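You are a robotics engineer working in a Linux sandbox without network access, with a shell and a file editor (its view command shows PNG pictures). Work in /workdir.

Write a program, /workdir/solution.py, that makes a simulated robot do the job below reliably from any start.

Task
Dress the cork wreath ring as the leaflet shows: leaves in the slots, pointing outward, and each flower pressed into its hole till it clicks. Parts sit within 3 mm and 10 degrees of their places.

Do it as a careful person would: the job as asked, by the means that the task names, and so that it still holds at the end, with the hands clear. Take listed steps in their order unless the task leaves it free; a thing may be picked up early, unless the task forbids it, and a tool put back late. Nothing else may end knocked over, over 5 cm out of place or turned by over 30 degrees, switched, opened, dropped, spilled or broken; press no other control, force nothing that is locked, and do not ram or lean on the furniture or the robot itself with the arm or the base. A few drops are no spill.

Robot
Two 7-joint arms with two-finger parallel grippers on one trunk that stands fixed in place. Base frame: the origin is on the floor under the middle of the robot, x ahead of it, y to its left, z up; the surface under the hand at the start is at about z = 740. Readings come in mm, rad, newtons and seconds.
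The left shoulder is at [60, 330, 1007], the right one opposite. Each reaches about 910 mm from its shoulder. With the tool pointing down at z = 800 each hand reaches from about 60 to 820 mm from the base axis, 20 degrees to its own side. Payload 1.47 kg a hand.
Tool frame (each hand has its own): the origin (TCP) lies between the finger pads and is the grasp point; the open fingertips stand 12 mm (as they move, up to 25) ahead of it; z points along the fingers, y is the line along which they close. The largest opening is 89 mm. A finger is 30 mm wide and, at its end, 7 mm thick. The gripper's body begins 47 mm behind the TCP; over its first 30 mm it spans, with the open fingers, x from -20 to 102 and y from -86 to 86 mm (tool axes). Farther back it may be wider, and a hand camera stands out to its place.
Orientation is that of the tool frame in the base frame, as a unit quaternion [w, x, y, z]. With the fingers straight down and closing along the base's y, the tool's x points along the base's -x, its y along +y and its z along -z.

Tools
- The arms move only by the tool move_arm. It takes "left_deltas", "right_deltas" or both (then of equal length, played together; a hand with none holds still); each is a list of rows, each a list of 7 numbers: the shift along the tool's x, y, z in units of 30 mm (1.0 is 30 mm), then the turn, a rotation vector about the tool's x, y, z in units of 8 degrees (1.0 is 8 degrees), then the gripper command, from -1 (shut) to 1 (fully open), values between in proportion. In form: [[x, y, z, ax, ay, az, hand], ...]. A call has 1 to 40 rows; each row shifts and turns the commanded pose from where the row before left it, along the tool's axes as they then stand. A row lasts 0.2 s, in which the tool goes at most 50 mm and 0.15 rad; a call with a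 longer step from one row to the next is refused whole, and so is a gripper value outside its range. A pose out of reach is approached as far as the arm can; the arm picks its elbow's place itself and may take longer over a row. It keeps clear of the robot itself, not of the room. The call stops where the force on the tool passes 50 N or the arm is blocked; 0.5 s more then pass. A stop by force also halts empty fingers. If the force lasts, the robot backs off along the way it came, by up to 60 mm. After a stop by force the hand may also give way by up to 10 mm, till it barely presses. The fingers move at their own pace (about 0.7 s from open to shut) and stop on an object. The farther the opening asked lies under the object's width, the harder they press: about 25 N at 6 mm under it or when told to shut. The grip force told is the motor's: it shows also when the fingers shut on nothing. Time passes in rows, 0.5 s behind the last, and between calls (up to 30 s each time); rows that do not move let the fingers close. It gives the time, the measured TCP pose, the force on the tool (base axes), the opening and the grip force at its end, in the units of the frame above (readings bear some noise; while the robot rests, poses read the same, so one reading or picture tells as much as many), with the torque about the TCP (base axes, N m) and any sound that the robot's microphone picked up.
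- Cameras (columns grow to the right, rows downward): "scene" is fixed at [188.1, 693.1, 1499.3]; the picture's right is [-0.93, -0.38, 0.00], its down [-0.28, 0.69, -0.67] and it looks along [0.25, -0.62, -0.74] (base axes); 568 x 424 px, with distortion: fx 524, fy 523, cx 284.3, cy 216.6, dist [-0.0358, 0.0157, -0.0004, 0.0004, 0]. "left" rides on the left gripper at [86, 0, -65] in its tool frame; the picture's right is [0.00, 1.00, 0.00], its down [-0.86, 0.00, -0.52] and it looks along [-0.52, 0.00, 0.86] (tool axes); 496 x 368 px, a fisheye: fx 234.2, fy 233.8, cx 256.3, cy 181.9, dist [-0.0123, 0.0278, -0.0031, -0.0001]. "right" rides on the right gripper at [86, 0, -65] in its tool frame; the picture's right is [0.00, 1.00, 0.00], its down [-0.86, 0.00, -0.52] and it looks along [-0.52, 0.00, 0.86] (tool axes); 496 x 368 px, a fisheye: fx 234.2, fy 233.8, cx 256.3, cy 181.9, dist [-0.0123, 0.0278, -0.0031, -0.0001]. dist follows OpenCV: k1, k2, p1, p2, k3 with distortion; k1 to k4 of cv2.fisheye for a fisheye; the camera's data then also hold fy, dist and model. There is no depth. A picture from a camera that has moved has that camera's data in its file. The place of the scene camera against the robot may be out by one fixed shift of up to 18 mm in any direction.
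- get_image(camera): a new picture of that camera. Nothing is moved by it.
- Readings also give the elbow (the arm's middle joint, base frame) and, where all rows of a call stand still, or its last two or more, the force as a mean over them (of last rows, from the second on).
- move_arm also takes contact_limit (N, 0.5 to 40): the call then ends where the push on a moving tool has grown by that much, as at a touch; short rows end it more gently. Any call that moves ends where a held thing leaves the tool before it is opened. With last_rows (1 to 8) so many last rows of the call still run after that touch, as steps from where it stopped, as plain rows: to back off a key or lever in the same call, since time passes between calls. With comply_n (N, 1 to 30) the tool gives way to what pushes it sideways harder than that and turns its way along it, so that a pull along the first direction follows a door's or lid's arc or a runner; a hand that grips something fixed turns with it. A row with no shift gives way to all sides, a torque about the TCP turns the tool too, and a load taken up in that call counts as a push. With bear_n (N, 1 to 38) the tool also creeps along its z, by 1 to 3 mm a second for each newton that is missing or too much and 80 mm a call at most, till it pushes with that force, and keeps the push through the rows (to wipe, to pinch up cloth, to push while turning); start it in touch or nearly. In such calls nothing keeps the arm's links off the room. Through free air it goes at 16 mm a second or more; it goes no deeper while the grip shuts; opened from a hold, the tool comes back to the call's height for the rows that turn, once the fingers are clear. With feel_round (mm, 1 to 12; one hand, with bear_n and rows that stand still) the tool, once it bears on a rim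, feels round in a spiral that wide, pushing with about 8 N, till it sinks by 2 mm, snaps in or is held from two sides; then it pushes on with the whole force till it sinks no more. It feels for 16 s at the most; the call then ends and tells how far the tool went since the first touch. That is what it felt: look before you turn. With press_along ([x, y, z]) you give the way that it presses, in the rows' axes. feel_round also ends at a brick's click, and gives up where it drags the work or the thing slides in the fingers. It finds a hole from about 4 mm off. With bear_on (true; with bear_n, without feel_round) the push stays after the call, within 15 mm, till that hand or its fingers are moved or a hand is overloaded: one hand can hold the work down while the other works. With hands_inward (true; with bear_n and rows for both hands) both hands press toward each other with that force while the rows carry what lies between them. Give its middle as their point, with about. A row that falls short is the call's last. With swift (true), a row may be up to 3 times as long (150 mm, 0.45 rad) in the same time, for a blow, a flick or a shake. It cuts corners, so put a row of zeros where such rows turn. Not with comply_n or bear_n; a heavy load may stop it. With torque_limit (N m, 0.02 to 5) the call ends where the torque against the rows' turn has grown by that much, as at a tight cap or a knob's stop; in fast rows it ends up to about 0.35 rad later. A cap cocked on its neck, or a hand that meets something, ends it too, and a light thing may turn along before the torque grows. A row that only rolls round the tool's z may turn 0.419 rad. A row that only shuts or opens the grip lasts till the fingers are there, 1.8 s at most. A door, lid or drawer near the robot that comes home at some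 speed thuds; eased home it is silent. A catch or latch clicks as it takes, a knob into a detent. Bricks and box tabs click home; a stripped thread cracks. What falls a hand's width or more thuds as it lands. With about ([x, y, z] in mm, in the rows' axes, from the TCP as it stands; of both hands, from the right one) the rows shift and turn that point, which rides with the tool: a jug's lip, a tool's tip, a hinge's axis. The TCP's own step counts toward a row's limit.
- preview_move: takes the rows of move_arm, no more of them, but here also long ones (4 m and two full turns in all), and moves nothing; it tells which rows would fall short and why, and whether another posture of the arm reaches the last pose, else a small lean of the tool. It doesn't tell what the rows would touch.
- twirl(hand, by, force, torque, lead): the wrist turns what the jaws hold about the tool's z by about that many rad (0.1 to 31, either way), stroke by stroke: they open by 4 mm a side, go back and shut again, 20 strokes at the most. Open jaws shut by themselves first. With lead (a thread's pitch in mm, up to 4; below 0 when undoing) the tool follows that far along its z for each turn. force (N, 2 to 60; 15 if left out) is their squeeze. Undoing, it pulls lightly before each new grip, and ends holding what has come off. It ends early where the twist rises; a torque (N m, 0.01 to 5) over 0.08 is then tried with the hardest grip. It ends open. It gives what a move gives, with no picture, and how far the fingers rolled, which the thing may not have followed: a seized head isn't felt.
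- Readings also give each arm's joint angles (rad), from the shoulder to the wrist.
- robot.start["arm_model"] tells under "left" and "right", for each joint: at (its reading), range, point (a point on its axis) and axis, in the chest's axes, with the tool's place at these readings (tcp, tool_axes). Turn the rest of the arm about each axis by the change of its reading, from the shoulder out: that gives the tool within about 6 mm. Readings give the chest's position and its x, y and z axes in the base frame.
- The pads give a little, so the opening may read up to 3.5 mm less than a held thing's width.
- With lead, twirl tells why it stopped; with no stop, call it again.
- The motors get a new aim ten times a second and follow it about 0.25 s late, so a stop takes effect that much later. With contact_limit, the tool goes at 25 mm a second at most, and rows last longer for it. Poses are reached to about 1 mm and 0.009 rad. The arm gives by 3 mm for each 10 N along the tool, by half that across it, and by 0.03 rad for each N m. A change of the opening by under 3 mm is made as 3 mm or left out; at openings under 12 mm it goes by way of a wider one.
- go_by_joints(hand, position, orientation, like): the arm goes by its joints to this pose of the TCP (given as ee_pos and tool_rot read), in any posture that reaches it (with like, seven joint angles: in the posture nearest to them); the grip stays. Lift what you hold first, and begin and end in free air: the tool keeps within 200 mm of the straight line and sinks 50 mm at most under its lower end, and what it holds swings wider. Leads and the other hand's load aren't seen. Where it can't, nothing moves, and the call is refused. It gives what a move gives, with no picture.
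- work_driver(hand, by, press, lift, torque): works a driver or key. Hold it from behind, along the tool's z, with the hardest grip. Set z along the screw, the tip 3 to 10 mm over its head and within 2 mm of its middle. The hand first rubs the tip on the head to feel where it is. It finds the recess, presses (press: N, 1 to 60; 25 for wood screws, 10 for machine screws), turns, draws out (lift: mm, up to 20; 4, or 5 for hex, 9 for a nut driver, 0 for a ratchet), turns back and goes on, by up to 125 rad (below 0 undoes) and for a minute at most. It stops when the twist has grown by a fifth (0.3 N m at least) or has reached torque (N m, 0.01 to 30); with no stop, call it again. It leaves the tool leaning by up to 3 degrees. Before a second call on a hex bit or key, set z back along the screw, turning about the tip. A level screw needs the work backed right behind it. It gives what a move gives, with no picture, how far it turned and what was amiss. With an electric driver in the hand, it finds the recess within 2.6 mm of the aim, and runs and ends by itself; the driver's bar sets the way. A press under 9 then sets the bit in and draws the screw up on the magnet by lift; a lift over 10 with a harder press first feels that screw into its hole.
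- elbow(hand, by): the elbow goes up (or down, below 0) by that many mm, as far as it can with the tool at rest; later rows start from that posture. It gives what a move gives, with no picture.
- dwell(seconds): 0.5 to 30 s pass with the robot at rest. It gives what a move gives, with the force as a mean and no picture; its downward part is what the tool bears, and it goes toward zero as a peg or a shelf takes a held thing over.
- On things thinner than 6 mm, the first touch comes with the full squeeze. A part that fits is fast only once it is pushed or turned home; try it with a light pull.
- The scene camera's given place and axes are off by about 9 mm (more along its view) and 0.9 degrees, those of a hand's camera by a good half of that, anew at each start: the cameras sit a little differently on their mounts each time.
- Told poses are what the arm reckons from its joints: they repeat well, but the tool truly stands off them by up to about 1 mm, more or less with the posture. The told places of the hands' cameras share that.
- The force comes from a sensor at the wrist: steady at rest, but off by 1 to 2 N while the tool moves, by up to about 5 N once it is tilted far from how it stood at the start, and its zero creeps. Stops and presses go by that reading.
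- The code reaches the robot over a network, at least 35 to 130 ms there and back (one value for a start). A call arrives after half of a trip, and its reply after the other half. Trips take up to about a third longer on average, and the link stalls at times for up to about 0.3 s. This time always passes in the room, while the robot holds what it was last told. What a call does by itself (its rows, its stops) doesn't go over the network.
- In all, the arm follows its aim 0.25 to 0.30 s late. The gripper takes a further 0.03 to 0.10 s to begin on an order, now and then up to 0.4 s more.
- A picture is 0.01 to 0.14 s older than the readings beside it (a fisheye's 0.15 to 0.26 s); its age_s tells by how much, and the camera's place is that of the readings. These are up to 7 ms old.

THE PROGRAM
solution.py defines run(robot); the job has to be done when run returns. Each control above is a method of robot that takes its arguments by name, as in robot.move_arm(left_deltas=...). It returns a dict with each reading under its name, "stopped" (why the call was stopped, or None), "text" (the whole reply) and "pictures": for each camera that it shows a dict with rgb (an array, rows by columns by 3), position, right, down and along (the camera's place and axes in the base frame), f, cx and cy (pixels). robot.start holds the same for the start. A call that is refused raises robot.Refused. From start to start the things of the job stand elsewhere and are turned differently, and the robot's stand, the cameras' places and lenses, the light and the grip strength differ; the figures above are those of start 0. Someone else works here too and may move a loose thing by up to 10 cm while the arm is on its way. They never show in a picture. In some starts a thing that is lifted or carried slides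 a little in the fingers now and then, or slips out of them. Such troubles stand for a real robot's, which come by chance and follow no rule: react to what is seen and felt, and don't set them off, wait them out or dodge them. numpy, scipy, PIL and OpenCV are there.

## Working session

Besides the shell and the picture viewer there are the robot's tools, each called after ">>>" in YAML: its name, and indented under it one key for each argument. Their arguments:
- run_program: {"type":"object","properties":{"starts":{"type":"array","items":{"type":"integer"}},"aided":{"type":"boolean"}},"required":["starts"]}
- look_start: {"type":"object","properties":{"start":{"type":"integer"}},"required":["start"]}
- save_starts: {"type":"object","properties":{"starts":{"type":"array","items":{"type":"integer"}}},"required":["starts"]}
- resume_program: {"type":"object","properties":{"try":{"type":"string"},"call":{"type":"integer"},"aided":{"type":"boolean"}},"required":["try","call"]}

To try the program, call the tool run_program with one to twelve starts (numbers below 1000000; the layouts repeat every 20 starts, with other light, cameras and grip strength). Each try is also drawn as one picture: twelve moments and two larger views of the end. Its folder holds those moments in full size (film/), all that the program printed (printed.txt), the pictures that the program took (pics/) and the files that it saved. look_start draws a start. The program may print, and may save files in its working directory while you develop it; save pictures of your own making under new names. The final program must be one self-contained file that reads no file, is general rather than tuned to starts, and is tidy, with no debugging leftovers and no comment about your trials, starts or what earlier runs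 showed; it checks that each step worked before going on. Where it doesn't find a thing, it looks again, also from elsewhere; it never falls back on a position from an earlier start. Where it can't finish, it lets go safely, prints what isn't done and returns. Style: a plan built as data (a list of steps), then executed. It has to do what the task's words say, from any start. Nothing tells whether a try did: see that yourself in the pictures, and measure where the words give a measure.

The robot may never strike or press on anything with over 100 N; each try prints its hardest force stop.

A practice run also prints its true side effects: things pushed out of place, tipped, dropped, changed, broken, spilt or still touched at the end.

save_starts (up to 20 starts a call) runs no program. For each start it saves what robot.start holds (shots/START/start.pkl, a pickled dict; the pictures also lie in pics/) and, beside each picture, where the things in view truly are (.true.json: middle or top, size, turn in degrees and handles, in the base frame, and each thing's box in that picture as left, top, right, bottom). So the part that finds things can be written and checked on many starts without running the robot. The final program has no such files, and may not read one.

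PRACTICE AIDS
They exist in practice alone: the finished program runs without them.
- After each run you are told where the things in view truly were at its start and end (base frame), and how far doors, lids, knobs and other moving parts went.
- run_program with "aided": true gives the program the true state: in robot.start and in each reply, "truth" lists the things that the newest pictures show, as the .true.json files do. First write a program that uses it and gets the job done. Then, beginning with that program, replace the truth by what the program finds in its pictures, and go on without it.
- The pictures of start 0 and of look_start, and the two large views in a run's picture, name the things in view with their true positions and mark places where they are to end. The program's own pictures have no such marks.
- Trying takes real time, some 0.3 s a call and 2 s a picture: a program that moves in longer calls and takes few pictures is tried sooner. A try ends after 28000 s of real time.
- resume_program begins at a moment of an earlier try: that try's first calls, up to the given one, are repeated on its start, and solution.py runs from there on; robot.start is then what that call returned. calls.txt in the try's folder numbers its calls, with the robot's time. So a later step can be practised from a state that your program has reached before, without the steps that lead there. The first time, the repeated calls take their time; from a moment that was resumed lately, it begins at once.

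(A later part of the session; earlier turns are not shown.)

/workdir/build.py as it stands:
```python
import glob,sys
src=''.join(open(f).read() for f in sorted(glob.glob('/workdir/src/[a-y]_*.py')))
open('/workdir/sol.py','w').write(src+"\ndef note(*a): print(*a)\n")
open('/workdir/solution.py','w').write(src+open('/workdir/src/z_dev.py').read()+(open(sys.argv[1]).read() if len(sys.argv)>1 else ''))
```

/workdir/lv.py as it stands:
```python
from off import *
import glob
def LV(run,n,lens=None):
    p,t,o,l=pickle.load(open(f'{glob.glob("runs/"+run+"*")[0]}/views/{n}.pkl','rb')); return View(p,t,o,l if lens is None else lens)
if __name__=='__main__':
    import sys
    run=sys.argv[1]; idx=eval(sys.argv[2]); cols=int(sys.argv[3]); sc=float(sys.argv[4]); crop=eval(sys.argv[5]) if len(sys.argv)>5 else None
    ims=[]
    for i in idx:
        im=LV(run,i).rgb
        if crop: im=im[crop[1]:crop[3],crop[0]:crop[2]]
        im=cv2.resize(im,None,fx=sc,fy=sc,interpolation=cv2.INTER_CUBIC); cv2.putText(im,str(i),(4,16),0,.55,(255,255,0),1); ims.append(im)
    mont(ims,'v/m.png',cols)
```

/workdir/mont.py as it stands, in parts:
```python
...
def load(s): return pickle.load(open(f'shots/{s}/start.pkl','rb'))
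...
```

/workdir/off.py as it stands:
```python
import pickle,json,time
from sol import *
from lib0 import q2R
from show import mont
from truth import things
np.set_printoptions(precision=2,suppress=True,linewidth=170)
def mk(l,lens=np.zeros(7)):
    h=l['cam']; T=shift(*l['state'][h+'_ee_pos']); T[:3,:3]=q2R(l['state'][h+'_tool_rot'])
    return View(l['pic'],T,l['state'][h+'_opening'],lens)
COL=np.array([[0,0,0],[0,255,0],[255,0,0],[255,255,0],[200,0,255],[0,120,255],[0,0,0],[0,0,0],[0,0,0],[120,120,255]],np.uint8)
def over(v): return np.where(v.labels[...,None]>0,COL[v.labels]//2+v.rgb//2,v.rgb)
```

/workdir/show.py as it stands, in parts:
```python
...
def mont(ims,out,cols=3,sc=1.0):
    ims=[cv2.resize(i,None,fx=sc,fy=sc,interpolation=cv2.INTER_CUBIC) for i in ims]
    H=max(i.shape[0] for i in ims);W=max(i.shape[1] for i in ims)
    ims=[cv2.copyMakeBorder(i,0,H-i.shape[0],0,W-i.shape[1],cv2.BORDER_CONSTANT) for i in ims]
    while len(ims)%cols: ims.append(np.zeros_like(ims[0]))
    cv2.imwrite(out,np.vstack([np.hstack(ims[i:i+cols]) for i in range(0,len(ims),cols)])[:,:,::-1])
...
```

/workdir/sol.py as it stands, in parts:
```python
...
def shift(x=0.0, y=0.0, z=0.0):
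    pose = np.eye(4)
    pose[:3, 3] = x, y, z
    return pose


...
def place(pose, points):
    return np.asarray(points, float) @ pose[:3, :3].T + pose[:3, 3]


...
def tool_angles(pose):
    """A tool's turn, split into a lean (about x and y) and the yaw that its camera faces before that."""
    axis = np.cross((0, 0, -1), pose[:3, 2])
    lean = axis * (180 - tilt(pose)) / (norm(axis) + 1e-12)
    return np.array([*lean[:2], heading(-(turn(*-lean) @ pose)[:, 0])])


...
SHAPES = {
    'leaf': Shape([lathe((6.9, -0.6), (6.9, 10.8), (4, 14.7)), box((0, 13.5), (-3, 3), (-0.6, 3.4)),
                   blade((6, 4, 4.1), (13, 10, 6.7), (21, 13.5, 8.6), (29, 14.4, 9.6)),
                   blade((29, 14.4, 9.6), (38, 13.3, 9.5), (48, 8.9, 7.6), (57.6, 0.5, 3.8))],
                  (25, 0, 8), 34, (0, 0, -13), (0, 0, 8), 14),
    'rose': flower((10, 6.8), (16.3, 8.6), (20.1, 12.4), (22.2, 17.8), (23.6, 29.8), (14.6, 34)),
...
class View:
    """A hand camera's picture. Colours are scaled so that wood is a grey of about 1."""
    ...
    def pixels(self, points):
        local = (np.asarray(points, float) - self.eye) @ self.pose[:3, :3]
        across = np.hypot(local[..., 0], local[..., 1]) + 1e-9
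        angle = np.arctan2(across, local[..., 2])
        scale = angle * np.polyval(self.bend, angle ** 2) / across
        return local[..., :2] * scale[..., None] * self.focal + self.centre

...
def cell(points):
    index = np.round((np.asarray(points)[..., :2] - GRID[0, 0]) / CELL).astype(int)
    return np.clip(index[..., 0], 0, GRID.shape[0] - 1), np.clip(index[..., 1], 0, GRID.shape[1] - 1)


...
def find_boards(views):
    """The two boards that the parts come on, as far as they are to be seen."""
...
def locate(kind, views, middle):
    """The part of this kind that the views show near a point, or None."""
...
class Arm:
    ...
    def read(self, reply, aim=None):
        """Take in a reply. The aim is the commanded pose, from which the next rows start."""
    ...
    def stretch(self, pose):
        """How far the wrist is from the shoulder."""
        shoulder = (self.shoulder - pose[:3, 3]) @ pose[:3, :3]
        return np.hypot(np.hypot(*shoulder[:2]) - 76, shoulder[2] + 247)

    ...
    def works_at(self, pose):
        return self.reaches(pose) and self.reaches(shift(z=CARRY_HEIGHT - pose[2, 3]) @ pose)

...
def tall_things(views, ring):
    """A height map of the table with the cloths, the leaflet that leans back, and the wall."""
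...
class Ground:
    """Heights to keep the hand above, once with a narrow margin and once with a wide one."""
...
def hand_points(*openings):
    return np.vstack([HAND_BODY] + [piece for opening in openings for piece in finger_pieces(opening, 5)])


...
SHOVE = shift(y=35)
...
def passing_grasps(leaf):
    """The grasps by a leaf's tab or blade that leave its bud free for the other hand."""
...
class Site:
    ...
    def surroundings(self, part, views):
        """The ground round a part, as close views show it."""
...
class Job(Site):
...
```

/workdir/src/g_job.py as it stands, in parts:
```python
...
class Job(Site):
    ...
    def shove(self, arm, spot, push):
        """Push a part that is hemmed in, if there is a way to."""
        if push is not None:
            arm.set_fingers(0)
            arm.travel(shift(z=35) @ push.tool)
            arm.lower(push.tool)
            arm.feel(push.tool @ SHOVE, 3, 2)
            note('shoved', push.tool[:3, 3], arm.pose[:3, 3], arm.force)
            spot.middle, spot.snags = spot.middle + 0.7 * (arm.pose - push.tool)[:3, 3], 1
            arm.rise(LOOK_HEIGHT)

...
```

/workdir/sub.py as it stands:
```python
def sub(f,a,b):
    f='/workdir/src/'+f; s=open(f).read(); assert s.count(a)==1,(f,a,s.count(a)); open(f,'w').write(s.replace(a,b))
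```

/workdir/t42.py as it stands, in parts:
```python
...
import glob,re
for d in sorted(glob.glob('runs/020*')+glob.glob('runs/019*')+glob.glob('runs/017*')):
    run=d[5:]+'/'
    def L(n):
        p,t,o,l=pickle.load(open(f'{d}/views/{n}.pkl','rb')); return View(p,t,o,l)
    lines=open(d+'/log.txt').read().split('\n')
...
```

```bash
cd /workdir; for s in 51 56 57; do echo == $s; grep -v "push\|held\|board\|calib\|loose" runs/021_start$s/log.txt | cut -c1-190; cat runs/021_start$s/stops.txt 2>/dev/null | cut -c1-260; done
```

```text
== 51
13s p0 ring [459.8 128.0] -177.74
41s p6 ring [454.6 131.1] -176.84
109s p22 part leaf [406.4 554.7 753.0] 17.41 0.05 9.16 0.95 None
109s p22 NO GRASP
123s p22 shoved [399.7 536.5 785.8] [403.3 542.3 785.9] [-1.0 -0.2 0.3]
135s p25 part leaf [402.5 571.0 745.7] 90.71 -0.96 6.05 0.91 None
141s p26 still 0.96 [-2.6 18.9 5.7] 0.76
145s p26 grip 4.10 [-0.4 -0.6 0.8] [-0.2 -0.1 -0.5]
169s p27 pass (-0.04 -0.29 0.27 2.36 0.98 1.10 -0.26) (0.41 -0.05 0.10 2.15 0.95 0.86 0.54) 3.30 
175s p28 passed [0.1 0.5 -0.4] 14.10 [1.4 -0.5 0.8] [-0.4 0.3 0.8] 
203s p29 try slot 4 0
218s p30 check [0.4 0.2 0.0] [0.0 -0.0 -0.2] 1.00
233s p33 part leaf [501.1 577.4 752.1] 17.37 -0.02 -5.93 0.99 None
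233s p33 NO GRASP
246s p33 shoved [522.3 567.2 784.9] [512.4 572.7 785.5] [-0.7 -0.4 1.3]
256s p36 part leaf [501.4 597.9 745.2] 88.02 -0.96 -10.13 0.88 None
256s p36 NO GRASP
270s p36 shoved [520.2 619.7 786.1] [537.0 590.0 785.7] [-0.6 -0.1 0.6]
282s p39 part leaf [501.6 592.1 745.2] 67.61 -0.92 -38.57 0.92 None
282s p39 NO GRASP
292s p39 shoved [499.6 592.0 781.8] [506.3 588.5 782.1] [-0.2 -0.6 0.1]
303s p42 part leaf [506.7 593.9 745.5] 90.25 -0.96 -33.69 0.83 None
303s p42 NO GRASP
313s p42 shoved [524.1 607.4 786.2] [528.8 600.2 786.8] [-0.5 -0.8 0.0]
326s p45 part leaf [509.5 590.5 745.2] 90.87 -0.97 -32.90 0.85 None
326s p45 NO GRASP
339s p45 shoved [526.7 603.5 784.5] [543.6 573.9 784.3] [-0.2 -0.3 0.5]
351s p48 part leaf [509.9 586.4 745.4] 68.66 -0.93 -54.70 0.94 None
351s p48 NO GRASP
365s p48 shoved [503.8 579.7 781.9] [532.9 562.7 781.9] [-0.4 -0.5 0.5]
376s p51 part leaf [512.3 588.2 745.2] 90.72 -0.95 -45.65 0.84 None
394s p51 drag [-26.1 -24.1] [-42.2 -39.1] [1.6 1.1 1.9]
403s p52 ring [429.7 113.0] -176.52
418s p55 part leaf [511.7 588.3 744.9] 91.21 -0.95 -43.04 0.83 None
424s p56 still 0.81 [3.3 5.3 136.5] 2.35
428s p56 grip 3.70 [-0.8 -0.4 0.4] [0.1 -0.4 -0.4]
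438s p57 ring [431.3 112.2] -175.92
510s p70 part leaf [431.4 516.6 758.4] 0.61 0.01 -91.97 0.96 (0.42 [0.3 -0.0 -92.0])
516s p71 still 0.98 [0.3 -0.0 -92.0] 0.42
521s p71 grip 14.10 [-0.4 -0.6 0.5] [-0.4 -0.4 -0.3]
544s p72 try slot 5 0
557s p73 check [1.4 -0.1 0.0] [0.0 -0.0 0.0] 0.99
571s p76 part rose [318.9 -325.4 749.2] 54.07 0.06 -86.93 0.96 None
571s p76 NO GRASP
581s p76 shoved [333.9 -310.9 790.3] [329.7 -317.9 790.3] [0.7 -0.2 0.7]
594s p79 part rose [316.8 -332.5 749.7] 54.04 0.03 -84.07 0.96 None
600s p80 still 0.96 [0.0 0.0 95.9] 3.56
604s p80 grip 44.00 [0.5 -0.5 0.4] [-0.1 -0.2 -0.1]
619s p80 laid [445.0 -262.5 779.4] 54.00 -90.00 -0.19
633s p83 part rose [445.5 -244.9 767.5] 54.35 -0.08 -90.63 0.96 (0.40 [36.3 -0.4 -90.6])
642s p84 still 0.91 [36.3 -0.4 -90.6] 0.40
647s p84 grip 43.70 [1.0 -0.6 0.2] [0.3 0.1 0.5]
666s p85 try hole 5 0
431s stopped in row 5 (left hand): the held thing left the tool; the commanded pose is now the measured one | ['heard: thud']
== 56
14s p0 ring [491.5 -31.8] -108.93
41s p6 ring [493.8 -31.0] -109.48
115s p22 part leaf [659.1 361.4 753.3] 17.89 -0.01 -102.55 0.99 None
115s p22 NO GRASP
131s p22 shoved [640.2 368.2 786.1] [669.9 351.1 786.0] [-0.1 0.2 0.0]
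141s p25 part leaf [675.9 357.2 745.5] 89.46 -0.96 -105.49 0.92 None
147s p26 still 0.95 [18.6 -5.6 -105.2] 0.38
151s p26 grip 3.90 [0.6 0.7 0.0] [0.5 -0.1 0.6]
171s p27 pass (0.06 -0.08 0.37 2.17 0.98 0.92 -0.13) (0.16 -0.03 0.12 2.10 0.92 1.04 0.41) 3.90 
177s p28 passed [-0.2 1.1 -0.2] 14.00 [-0.1 2.7 1.7] [-0.5 -0.7 0.6] 
199s p29 try slot 4 0
211s p30 check [1.4 0.1 0.0] [-0.0 0.0 -0.2] 0.99
229s p33 part leaf [454.8 429.1 753.3] 18.26 0.01 98.52 1.00 None
229s p33 NO GRASP
244s p33 shoved [433.4 432.7 786.1] [467.1 432.5 786.1] [0.1 0.5 0.0]
254s p36 part leaf [473.2 429.3 746.1] 90.52 0.97 103.13 0.93 None
260s p37 still 0.81 [-19.6 -4.1 -76.6] 0.42
264s p37 grip 4.40 [-0.2 0.1 0.2] [-0.3 0.4 -0.3]
284s p38 pass (0.03 0.10 0.37 1.98 0.89 0.94 -0.11) (0.16 -0.07 0.13 2.15 0.92 1.03 2.33) 4.40 
290s p39 passed [-0.2 -0.5 -0.6] 14.00 [-2.4 1.2 -0.4] [-0.7 -0.7 0.1] 
310s p40 try slot 5 0
321s p41 try slot 5 1
333s p42 try slot 5 2
343s p43 try slot 5 3
353s p44 try slot 5 4
363s p45 try slot 5 5
379s p46 check [0.9 0.5 0.0] [0.0 -0.0 0.0] 0.99
391s p49 part rose [376.2 -385.5 750.0] 53.89 0.01 178.75 0.95 None
391s p49 NO GRASP
403s p49 shoved [392.9 -385.0 791.2] [369.5 -385.2 792.5] [0.1 0.1 0.9]
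414s p52 part rose [364.3 -385.3 760.4] 88.11 0.00 178.82 0.92 None
421s p53 still 0.93 [15.0 -0.3 178.8] 5.81
426s p53 grip 44.50 [-1.2 1.1 0.0] [0.3 -0.3 -0.1]
441s p53 laid [460.0 -272.5 780.0] 70.00 150.00 0.18
454s p56 part rose [481.3 -285.8 766.8] 54.19 0.07 151.14 0.95 (0.85 [-17.5 -31.7 151.1])
460s p57 still 0.96 [-17.5 -31.7 151.1] 0.85
465s p57 grip 43.20 [0.6 0.4 0.7] [0.1 0.1 0.6]
480s p58 try hole 5 0
== 57
14s p0 ring [581.7 45.7] 71.79
41s p6 ring [584.8 48.1] 71.27
114s p22 part leaf [397.4 304.5 745.9] 90.43 -0.97 81.53 0.93 None
114s p22 NO GRASP
130s p22 shoved [392.6 363.2 786.3] [392.9 327.5 786.4] [0.1 0.1 -0.3]
140s p25 part leaf [374.5 272.9 745.8] 89.46 -0.96 57.14 0.92 None
147s p26 still 0.90 [-16.4 11.1 -122.6] 0.30
151s p26 grip 4.00 [-0.2 -1.5 0.1] [0.2 -0.4 -0.6]
180s p27 pass (1.92 -0.39 -1.46 2.14 0.48 0.77 -3.05) (0.22 0.12 0.13 1.94 0.89 0.99 0.48) 4.00 
186s p28 passed [0.3 1.3 0.8] 14.00 [2.2 2.1 2.8] [0.9 -1.6 -0.8] 
211s p29 try slot 4 0
225s p30 try slot 4 1
237s p31 try slot 4 2
248s p32 check [1.4 -0.3 -0.0] [0.0 -0.0 0.1] 0.99
261s p35 part leaf [496.7 525.3 753.3] 17.87 0.00 2.43 1.00 None
261s p35 NO GRASP
273s p35 shoved [479.4 525.4 786.1] [492.2 525.7 785.9] [-0.1 0.2 -0.1]
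284s p38 part leaf [505.2 525.1 753.2] 17.11 0.00 1.75 1.00 (0.79 [-0.5 17.1 1.7])
291s p39 still 0.96 [-0.5 17.1 1.7] 0.79
295s p39 grip 14.50 [0.0 -1.0 0.8] [0.4 -0.0 0.4]
314s p40 try slot 5 0
328s p41 check [1.1 -0.1 0.0] [0.0 -0.0 0.3] 1.00
344s p44 part rose [445.4 -375.6 749.2] 54.17 -0.08 -90.77 0.96 None
344s p44 NO GRASP
355s p44 shoved [446.1 -359.1 790.3] [445.6 -383.0 790.6] [0.0 0.0 0.4]
368s p47 part rose [445.3 -392.7 760.5] 88.14 -0.00 -91.84 0.94 None
374s p48 still 0.95 [0.0 -0.0 88.2] 0.40
379s p48 grip 43.50 [-0.8 -0.1 2.9] [-0.4 0.0 0.4]
392s p48 laid [517.5 -315.0 779.4] 54.00 -90.00 0.48
405s p51 part rose [518.0 -297.5 767.1] 54.56 0.08 -89.53 0.95 (0.45 [36.6 0.3 -89.5])
414s p52 still 0.90 [36.6 0.3 -89.5] 0.45
419s p52 grip 43.20 [0.3 0.2 1.0] [0.2 0.4 0.1]
437s p53 try hole 5 0
```

```bash
cd /workdir; cat > t43.py <<'E'
from lv import *
import sol
st=pickle.load(open('shots/11/start.pkl','rb'))
class R: start=st
J=Job(R); arm=J.arms[0]
run='021_start51'
vs=[LV(run,n) for n in range(12,20)]
J.ring=shift(454,134,764); J.boards=find_boards(vs); J.tall=tall_things(vs,J.ring); arm.ground=Ground(J.tall)
ims=[]
for e in (36,42,48):
    vs=[LV(run,n) for n in (e-2,e-1,e)]
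    part=locate('leaf',vs,np.array([525,590,755.])); g=J.surroundings(part,vs)
    for o in passing_grasps(part):
        pts=place(o.tool,hand_points(o.opening,o.width)); d=pts[:,2]-g.narrow[cell(pts)]; k=d.argmin()
        print(e,tool_angles(o.tool).round(),o.opening,arm.works_at(o.tool),round(arm.stretch(o.tool)),pts[k].round(),g.narrow[cell(pts[k])])
    im=cv2.applyColorMap(np.clip((g.narrow-740)*4,0,255).astype(np.uint8),2)
    for p in place(part.pose,np.vstack(SHAPES['leaf'].pieces)): im[cell(p)]=255
    ims.append(cv2.resize(im[60:260,440:640][::-1,::-1],(368,368),interpolation=0)); ims.append(vs[1].rgb[:,64:432])
mont(ims,'v/m.png',4)
E
python3 t43.py | head -30
```

```text
board [400. 430.] -1.5 0.8035290241241455
board [ 407.5 -200. ] 0.0 0.7959451675415039
36 [  5.  18. 170.] 24 True 539 [552. 619. 747.] 800.0
36 [  5.  18. 170.] 16 True 539 [554. 612. 756.] 800.0
36 [  3.   8. 170.] 24 True 500 [553. 619. 749.] 800.0
36 [  3.   8. 170.] 16 True 500 [554. 615. 759.] 800.0
36 [  7.  28. 170.] 24 True 579 [552. 619. 747.] 800.0
36 [  7.  28. 170.] 16 True 579 [554. 615. 753.] 800.0
36 [  5.  18. -10.] 24 True 539 [552. 619. 747.] 800.0
36 [  5.  18. -10.] 16 True 539 [554. 612. 756.] 800.0
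36 [  3.   8. -10.] 24 True 500 [553. 619. 749.] 800.0
36 [  3.   8. -10.] 16 True 500 [554. 615. 759.] 800.0
36 [  7.  28. -10.] 24 True 579 [552. 619. 747.] 800.0
36 [  7.  28. -10.] 16 True 579 [554. 615. 753.] 800.0
42 [ 11.  16. 146.] 24 True 517 [580. 598. 781.] 800.0
42 [ 11.  16. 146.] 16 True 517 [577. 595. 781.] 800.0
42 [  5.   8. 146.] 24 True 491 [575. 601. 785.] 800.0
42 [  5.   8. 146.] 16 True 491 [573. 598. 785.] 800.0
42 [ 16.  25. 146.] 24 True 545 [583. 596. 777.] 800.0
42 [ 16.  25. 146.] 16 True 545 [575. 596. 780.] 800.0
42 [ 11.  16. -34.] 24 True 517 [580. 598. 781.] 800.0
42 [ 11.  16. -34.] 16 True 517 [577. 595. 781.] 800.0
42 [  5.   8. -34.] 24 True 491 [575. 601. 785.] 800.0
42 [  5.   8. -34.] 16 True 491 [573. 598. 785.] 800.0
42 [ 16.  25. -34.] 24 True 545 [583. 596. 777.] 800.0
42 [ 16.  25. -34.] 16 True 545 [575. 596. 780.] 800.0
48 [ 37.   3. 133.] 24 True 424 [527. 538. 745.] 758.0
48 [ 37.   3. 133.] 16 True 424 [536. 550. 735.] 740.0
48 [ 29.  -4. 131.] 24 True 399 [529. 537. 742.] 758.0
48 [ 29.  -4. 131.] 16 True 399 [528. 538. 753.] 758.0
```

View /workdir/v/m.png

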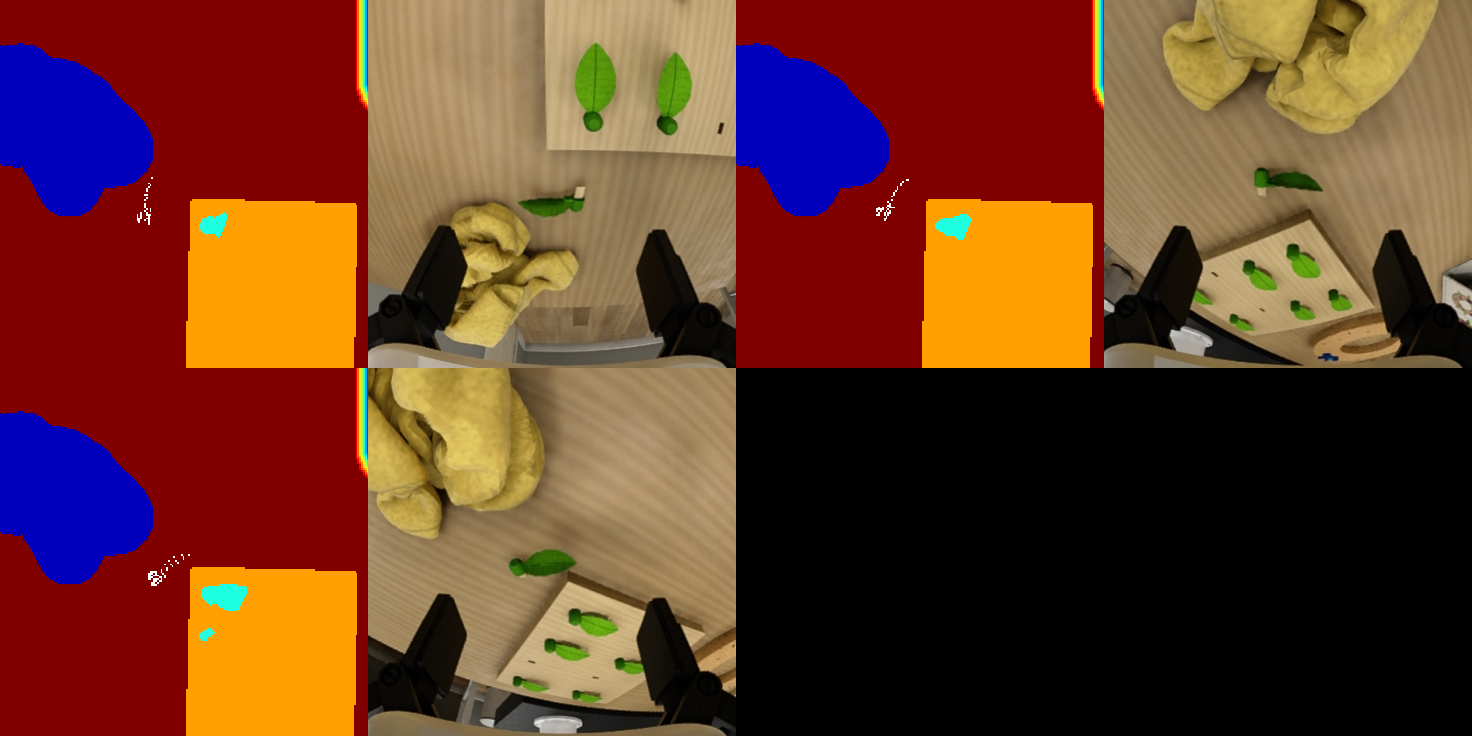

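```bash
cd /workdir; python3 - <<'E'
from sub import sub
sub('g_job.py',"push.tool @ SHOVE, 3, 2","push.tool @ SHOVE, 6, 2")
E
python3 build.py; cat stats.py; python3 stats.py 020; grep -c "UNSEEN" runs/020*/log.txt | tr '\n' ' '; grep -h "REFUSED\|detour\|MISSING\|home" runs/020*/log.txt | cut -c1-200; cat runs/020*/stops.txt | cut -c1-200
```

```text
import sys,glob,re,numpy as np
def vec(s): return [np.array(v.split(),float) for v in re.findall(r'\[([^\]]*)\]',s)]
for d in sorted(glob.glob(f'runs/{sys.argv[1]}*')):
    rows=[];cur=None
    for l in open(d+'/log.txt'):
        w=l.split()
        if w[2]=='try':
            if w[5]=='0': cur=dict(kind=w[3],p=[],n=0); rows.append(cur)
            cur['n']=int(w[5])+1; cur['p'].append([])
        if w[2]=='push': cur['p'][-1].append(vec(l)[0])
        if w[2]=='check': cur['c']=vec(l)[0]; cur['q']=float(w[-1])
    print(d)
    for k in('slot','hole'):
        R=[r for r in rows if r['kind']==k]
        print(' ',k,'tries',''.join(str(r['n']) for r in R),'| z',' '.join(f"{r['p'][-1][-1][2]:.1f}" for r in R),'| chk',' '.join(f"{np.linalg.norm(r['c']):.1f}" for r in R if 'c' in r),'| q',min([r['q'] for r in R if 'c' in r],default=0))
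        if len(sys.argv)>2:
            for r in R:
                if r['n']>1: print('     ',[ [p[-1].tolist()] for p in r['p']])
runs/020_start30
  slot tries 11118121 | z -13.3 -12.0 -13.1 -13.2 -14.1 -13.1 -12.7 -12.7 | chk 0.9 1.5 1.0 0.8 1.7 0.9 1.3 0.8 | q 0.98
  hole tries 211115111 | z -15.0 -13.9 -14.2 -13.8 -13.7 -14.0 -14.0 -14.2 -13.6 | chk  | q 0
runs/020_start34
  slot tries 11212111 | z -12.3 -12.7 -12.0 -12.0 -12.5 -12.5 -12.1 -12.5 | chk 1.1 1.0 1.3 1.1 1.6 1.2 1.3 1.0 | q 0.99
  hole tries 111111111 | z -13.6 -13.8 -13.9 -14.3 -13.3 -13.8 -14.3 -13.3 -14.2 | chk  | q 0
runs/020_start37
  slot tries 11113111 | z -12.6 -12.5 -12.2 -12.8 -12.2 -12.7 -12.9 -12.0 | chk 1.0 1.1 1.4 0.8 1.3 1.1 1.1 1.3 | q 0.99
  hole tries 111112111 | z -13.8 -13.6 -13.6 -14.4 -15.1 -14.9 -13.5 -13.9 -13.1 | chk  | q 0
runs/020_start42
  slot tries 11111232 | z -13.4 -12.7 -12.2 -11.6 -12.9 -12.6 -11.3 -12.5 | chk 1.4 1.3 1.3 1.5 1.0 1.2 1.6 1.3 | q 0.98
  hole tries 111112111 | z -13.5 -14.4 -14.1 -14.4 -13.9 -15.0 -13.7 -13.8 -13.8 | chk  | q 0
runs/020_start44
  slot tries 11111121 | z -12.5 -12.9 -12.6 -12.5 -12.5 -12.9 -12.7 -10.7 | chk 1.0 0.9 1.4 1.2 1.2 1.1 0.8 1.3 | q 0.99
  hole tries 311111111 | z -13.9 -14.2 -13.9 -14.4 -14.1 -14.2 -14.1 -14.2 -15.2 | chk  | q 0
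runs/020_start45
  slot tries 21212121 | z -13.0 -12.7 -12.5 -12.7 -12.6 -12.7 -12.6 -12.7 | chk 1.1 1.1 0.8 0.9 1.1 1.7 1.1 1.3 | q 0.98
  hole tries 111111111 | z -13.8 -13.9 -12.9 -14.6 -14.0 -14.1 -13.3 -14.1 -13.5 | chk  | q 0
runs/020_start46
  slot tries 11411121 | z -12.7 -13.0 -11.1 -12.5 -12.4 -12.1 -12.4 -10.4 | chk 0.8 0.8 1.2 1.0 0.8 1.2 1.2 1.8 | q 0.98
  hole tries 111111211 | z -14.2 -13.7 -15.3 -14.4 -13.5 -14.0 -14.1 -13.9 -14.3 | chk  | q 0
runs/020_start50
  slot tries 11112151 | z -13.0 -12.6 -12.5 -12.2 -12.2 -13.4 -12.5 -13.3 | chk 0.8 1.0 1.0 1.2 1.2 1.1 1.2 1.1 | q 0.99
  hole tries 211111121 | z -14.5 -13.9 -14.0 -12.6 -14.0 -15.2 -14.0 -14.1 -14.1 | chk  | q 0
runs/020_start51
  slot tries 1121212 | z -12.7 -12.8 -12.7 -13.4 -13.3 -11.5 -13.6 | chk 1.1 0.9 1.0 0.8 0.8 1.7 1.2 | q 0.99
  hole tries 111111111 | z -14.1 -13.4 -12.8 -15.1 -14.9 -13.5 -13.9 -14.0 -13.6 | chk  | q 0
runs/020_start54
  slot tries 11212122 | z -12.5 -12.8 -12.5 -12.8 -12.2 -12.7 -12.4 -11.2 | chk 1.3 1.1 0.8 0.9 1.0 0.9 1.6 1.7 | q 0.99
  hole tries 111111111 | z -13.7 -14.2 -14.1 -14.5 -13.8 -14.3 -16.0 -14.3 -14.3 | chk  | q 0
runs/020_start56
  slot tries 11111181 | z -12.3 -12.4 -12.7 -12.0 -12.6 -12.5 -12.9 -11.9 | chk 0.8 1.0 1.3 1.1 1.7 0.9 1.4 1.2 | q 0.99
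  hole tries 311111112 | z -11.6 -13.0 -12.3 -14.2 -14.5 -13.5 -13.8 -13.2 -14.8 | chk  | q 0
runs/020_start57
  slot tries 11111112 | z -12.3 -12.4 -12.2 -12.4 -13.0 -12.8 -12.7 -14.0 | chk 0.9 1.0 1.0 1.0 0.7 1.1 1.1 1.0 | q 0.99
  hole tries 211111111 | z -14.0 -13.5 -12.7 -13.9 -13.8 -13.5 -14.3 -13.6 -13.6 | chk  | q 0
runs/020_start30/log.txt:0 runs/020_start34/log.txt:0 runs/020_start37/log.txt:0 runs/020_start42/log.txt:0 runs/020_start44/log.txt:0 runs/020_start45/log.txt:1 runs/020_start46/log.txt:0 runs/020_start50/log.txt:0 runs/020_start51/log.txt:0 runs/020_start54/log.txt:0 runs/020_start56/log.txt:0 runs/020_start57/log.txt:1 592s p72 detour [404.2 5.1 870.0] [701.7 322.5 870.0]
1199s p136   home 12 824.40 [0.1 0.0 1.0] True
535s p63 detour [345.7 69.9 869.9] [705.1 443.6 870.0]
1138s p139   home 12 824.20 [0.5 -0.9 0.7] True
534s p64 detour [547.4 32.4 870.0] [704.6 434.4 870.0]
992s p111   home 12 823.60 [-2.7 -1.6 10.4] True
1236s p180 detour [470.7 233.4 870.1] [588.2 -405.4 870.0]
547s p64 detour [346.4 69.5 870.3] [699.0 383.6 870.0]
1012s stopped (right hand): the arm was blocked (hand on something outside); the commanded pose is now the measured one | ['the right wrist leant on something, up to 65 N', 'hardest press of base, tru
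```

```bash
cd /workdir; python3 - <<'E'
from lv import *
import glob,re
ims=[];seen=set()
for d in sorted(glob.glob('runs/020*')+glob.glob('runs/019*')+glob.glob('runs/017*'))[::-1]:
    s=int(d.split('start')[1])
    if s%20 in seen: continue
    seen.add(s%20)
    lines=open(d+'/log.txt').read().split('\n')
    ring=np.array(re.findall(r'\[([^\]]*)\]',[l for l in lines if ' ring ' in l][0])[0].split(),float)
    best=None
    for n in range(0,20):
        p,t,o,l=pickle.load(open(f'{d}/views/{n}.pkl','rb')); v=View(p,t,o,l)
        U,W=np.meshgrid(np.arange(260,-260,-1.4),np.arange(260,0,-1.4))
        P=np.dstack([ring[0]+215+W*np.cos(np.radians(64)),ring[1]+U,740+W*np.sin(np.radians(64))])
        at=v.pixels(P).astype(np.float32); ok=cv2.remap((v.labels!=9).astype(np.float32),at,None,1)
        sc=ok.mean()**4*np.ptp(at[...,0])*np.ptp(at[...,1])
        if best is None or sc>best[0]: best=(sc,cv2.remap(v.rgb,at,None,cv2.INTER_CUBIC))
    im=best[1]; cv2.putText(im,str(s),(4,16),0,.55,(255,255,0),1); ims.append(im)
mont(ims,'v/m.png',4); print(sorted(seen))
E
```

```text
[0, 1, 2, 3, 4, 5, 6, 7, 8, 9, 10, 11, 12, 13, 14, 15, 16, 17, 18, 19]
```

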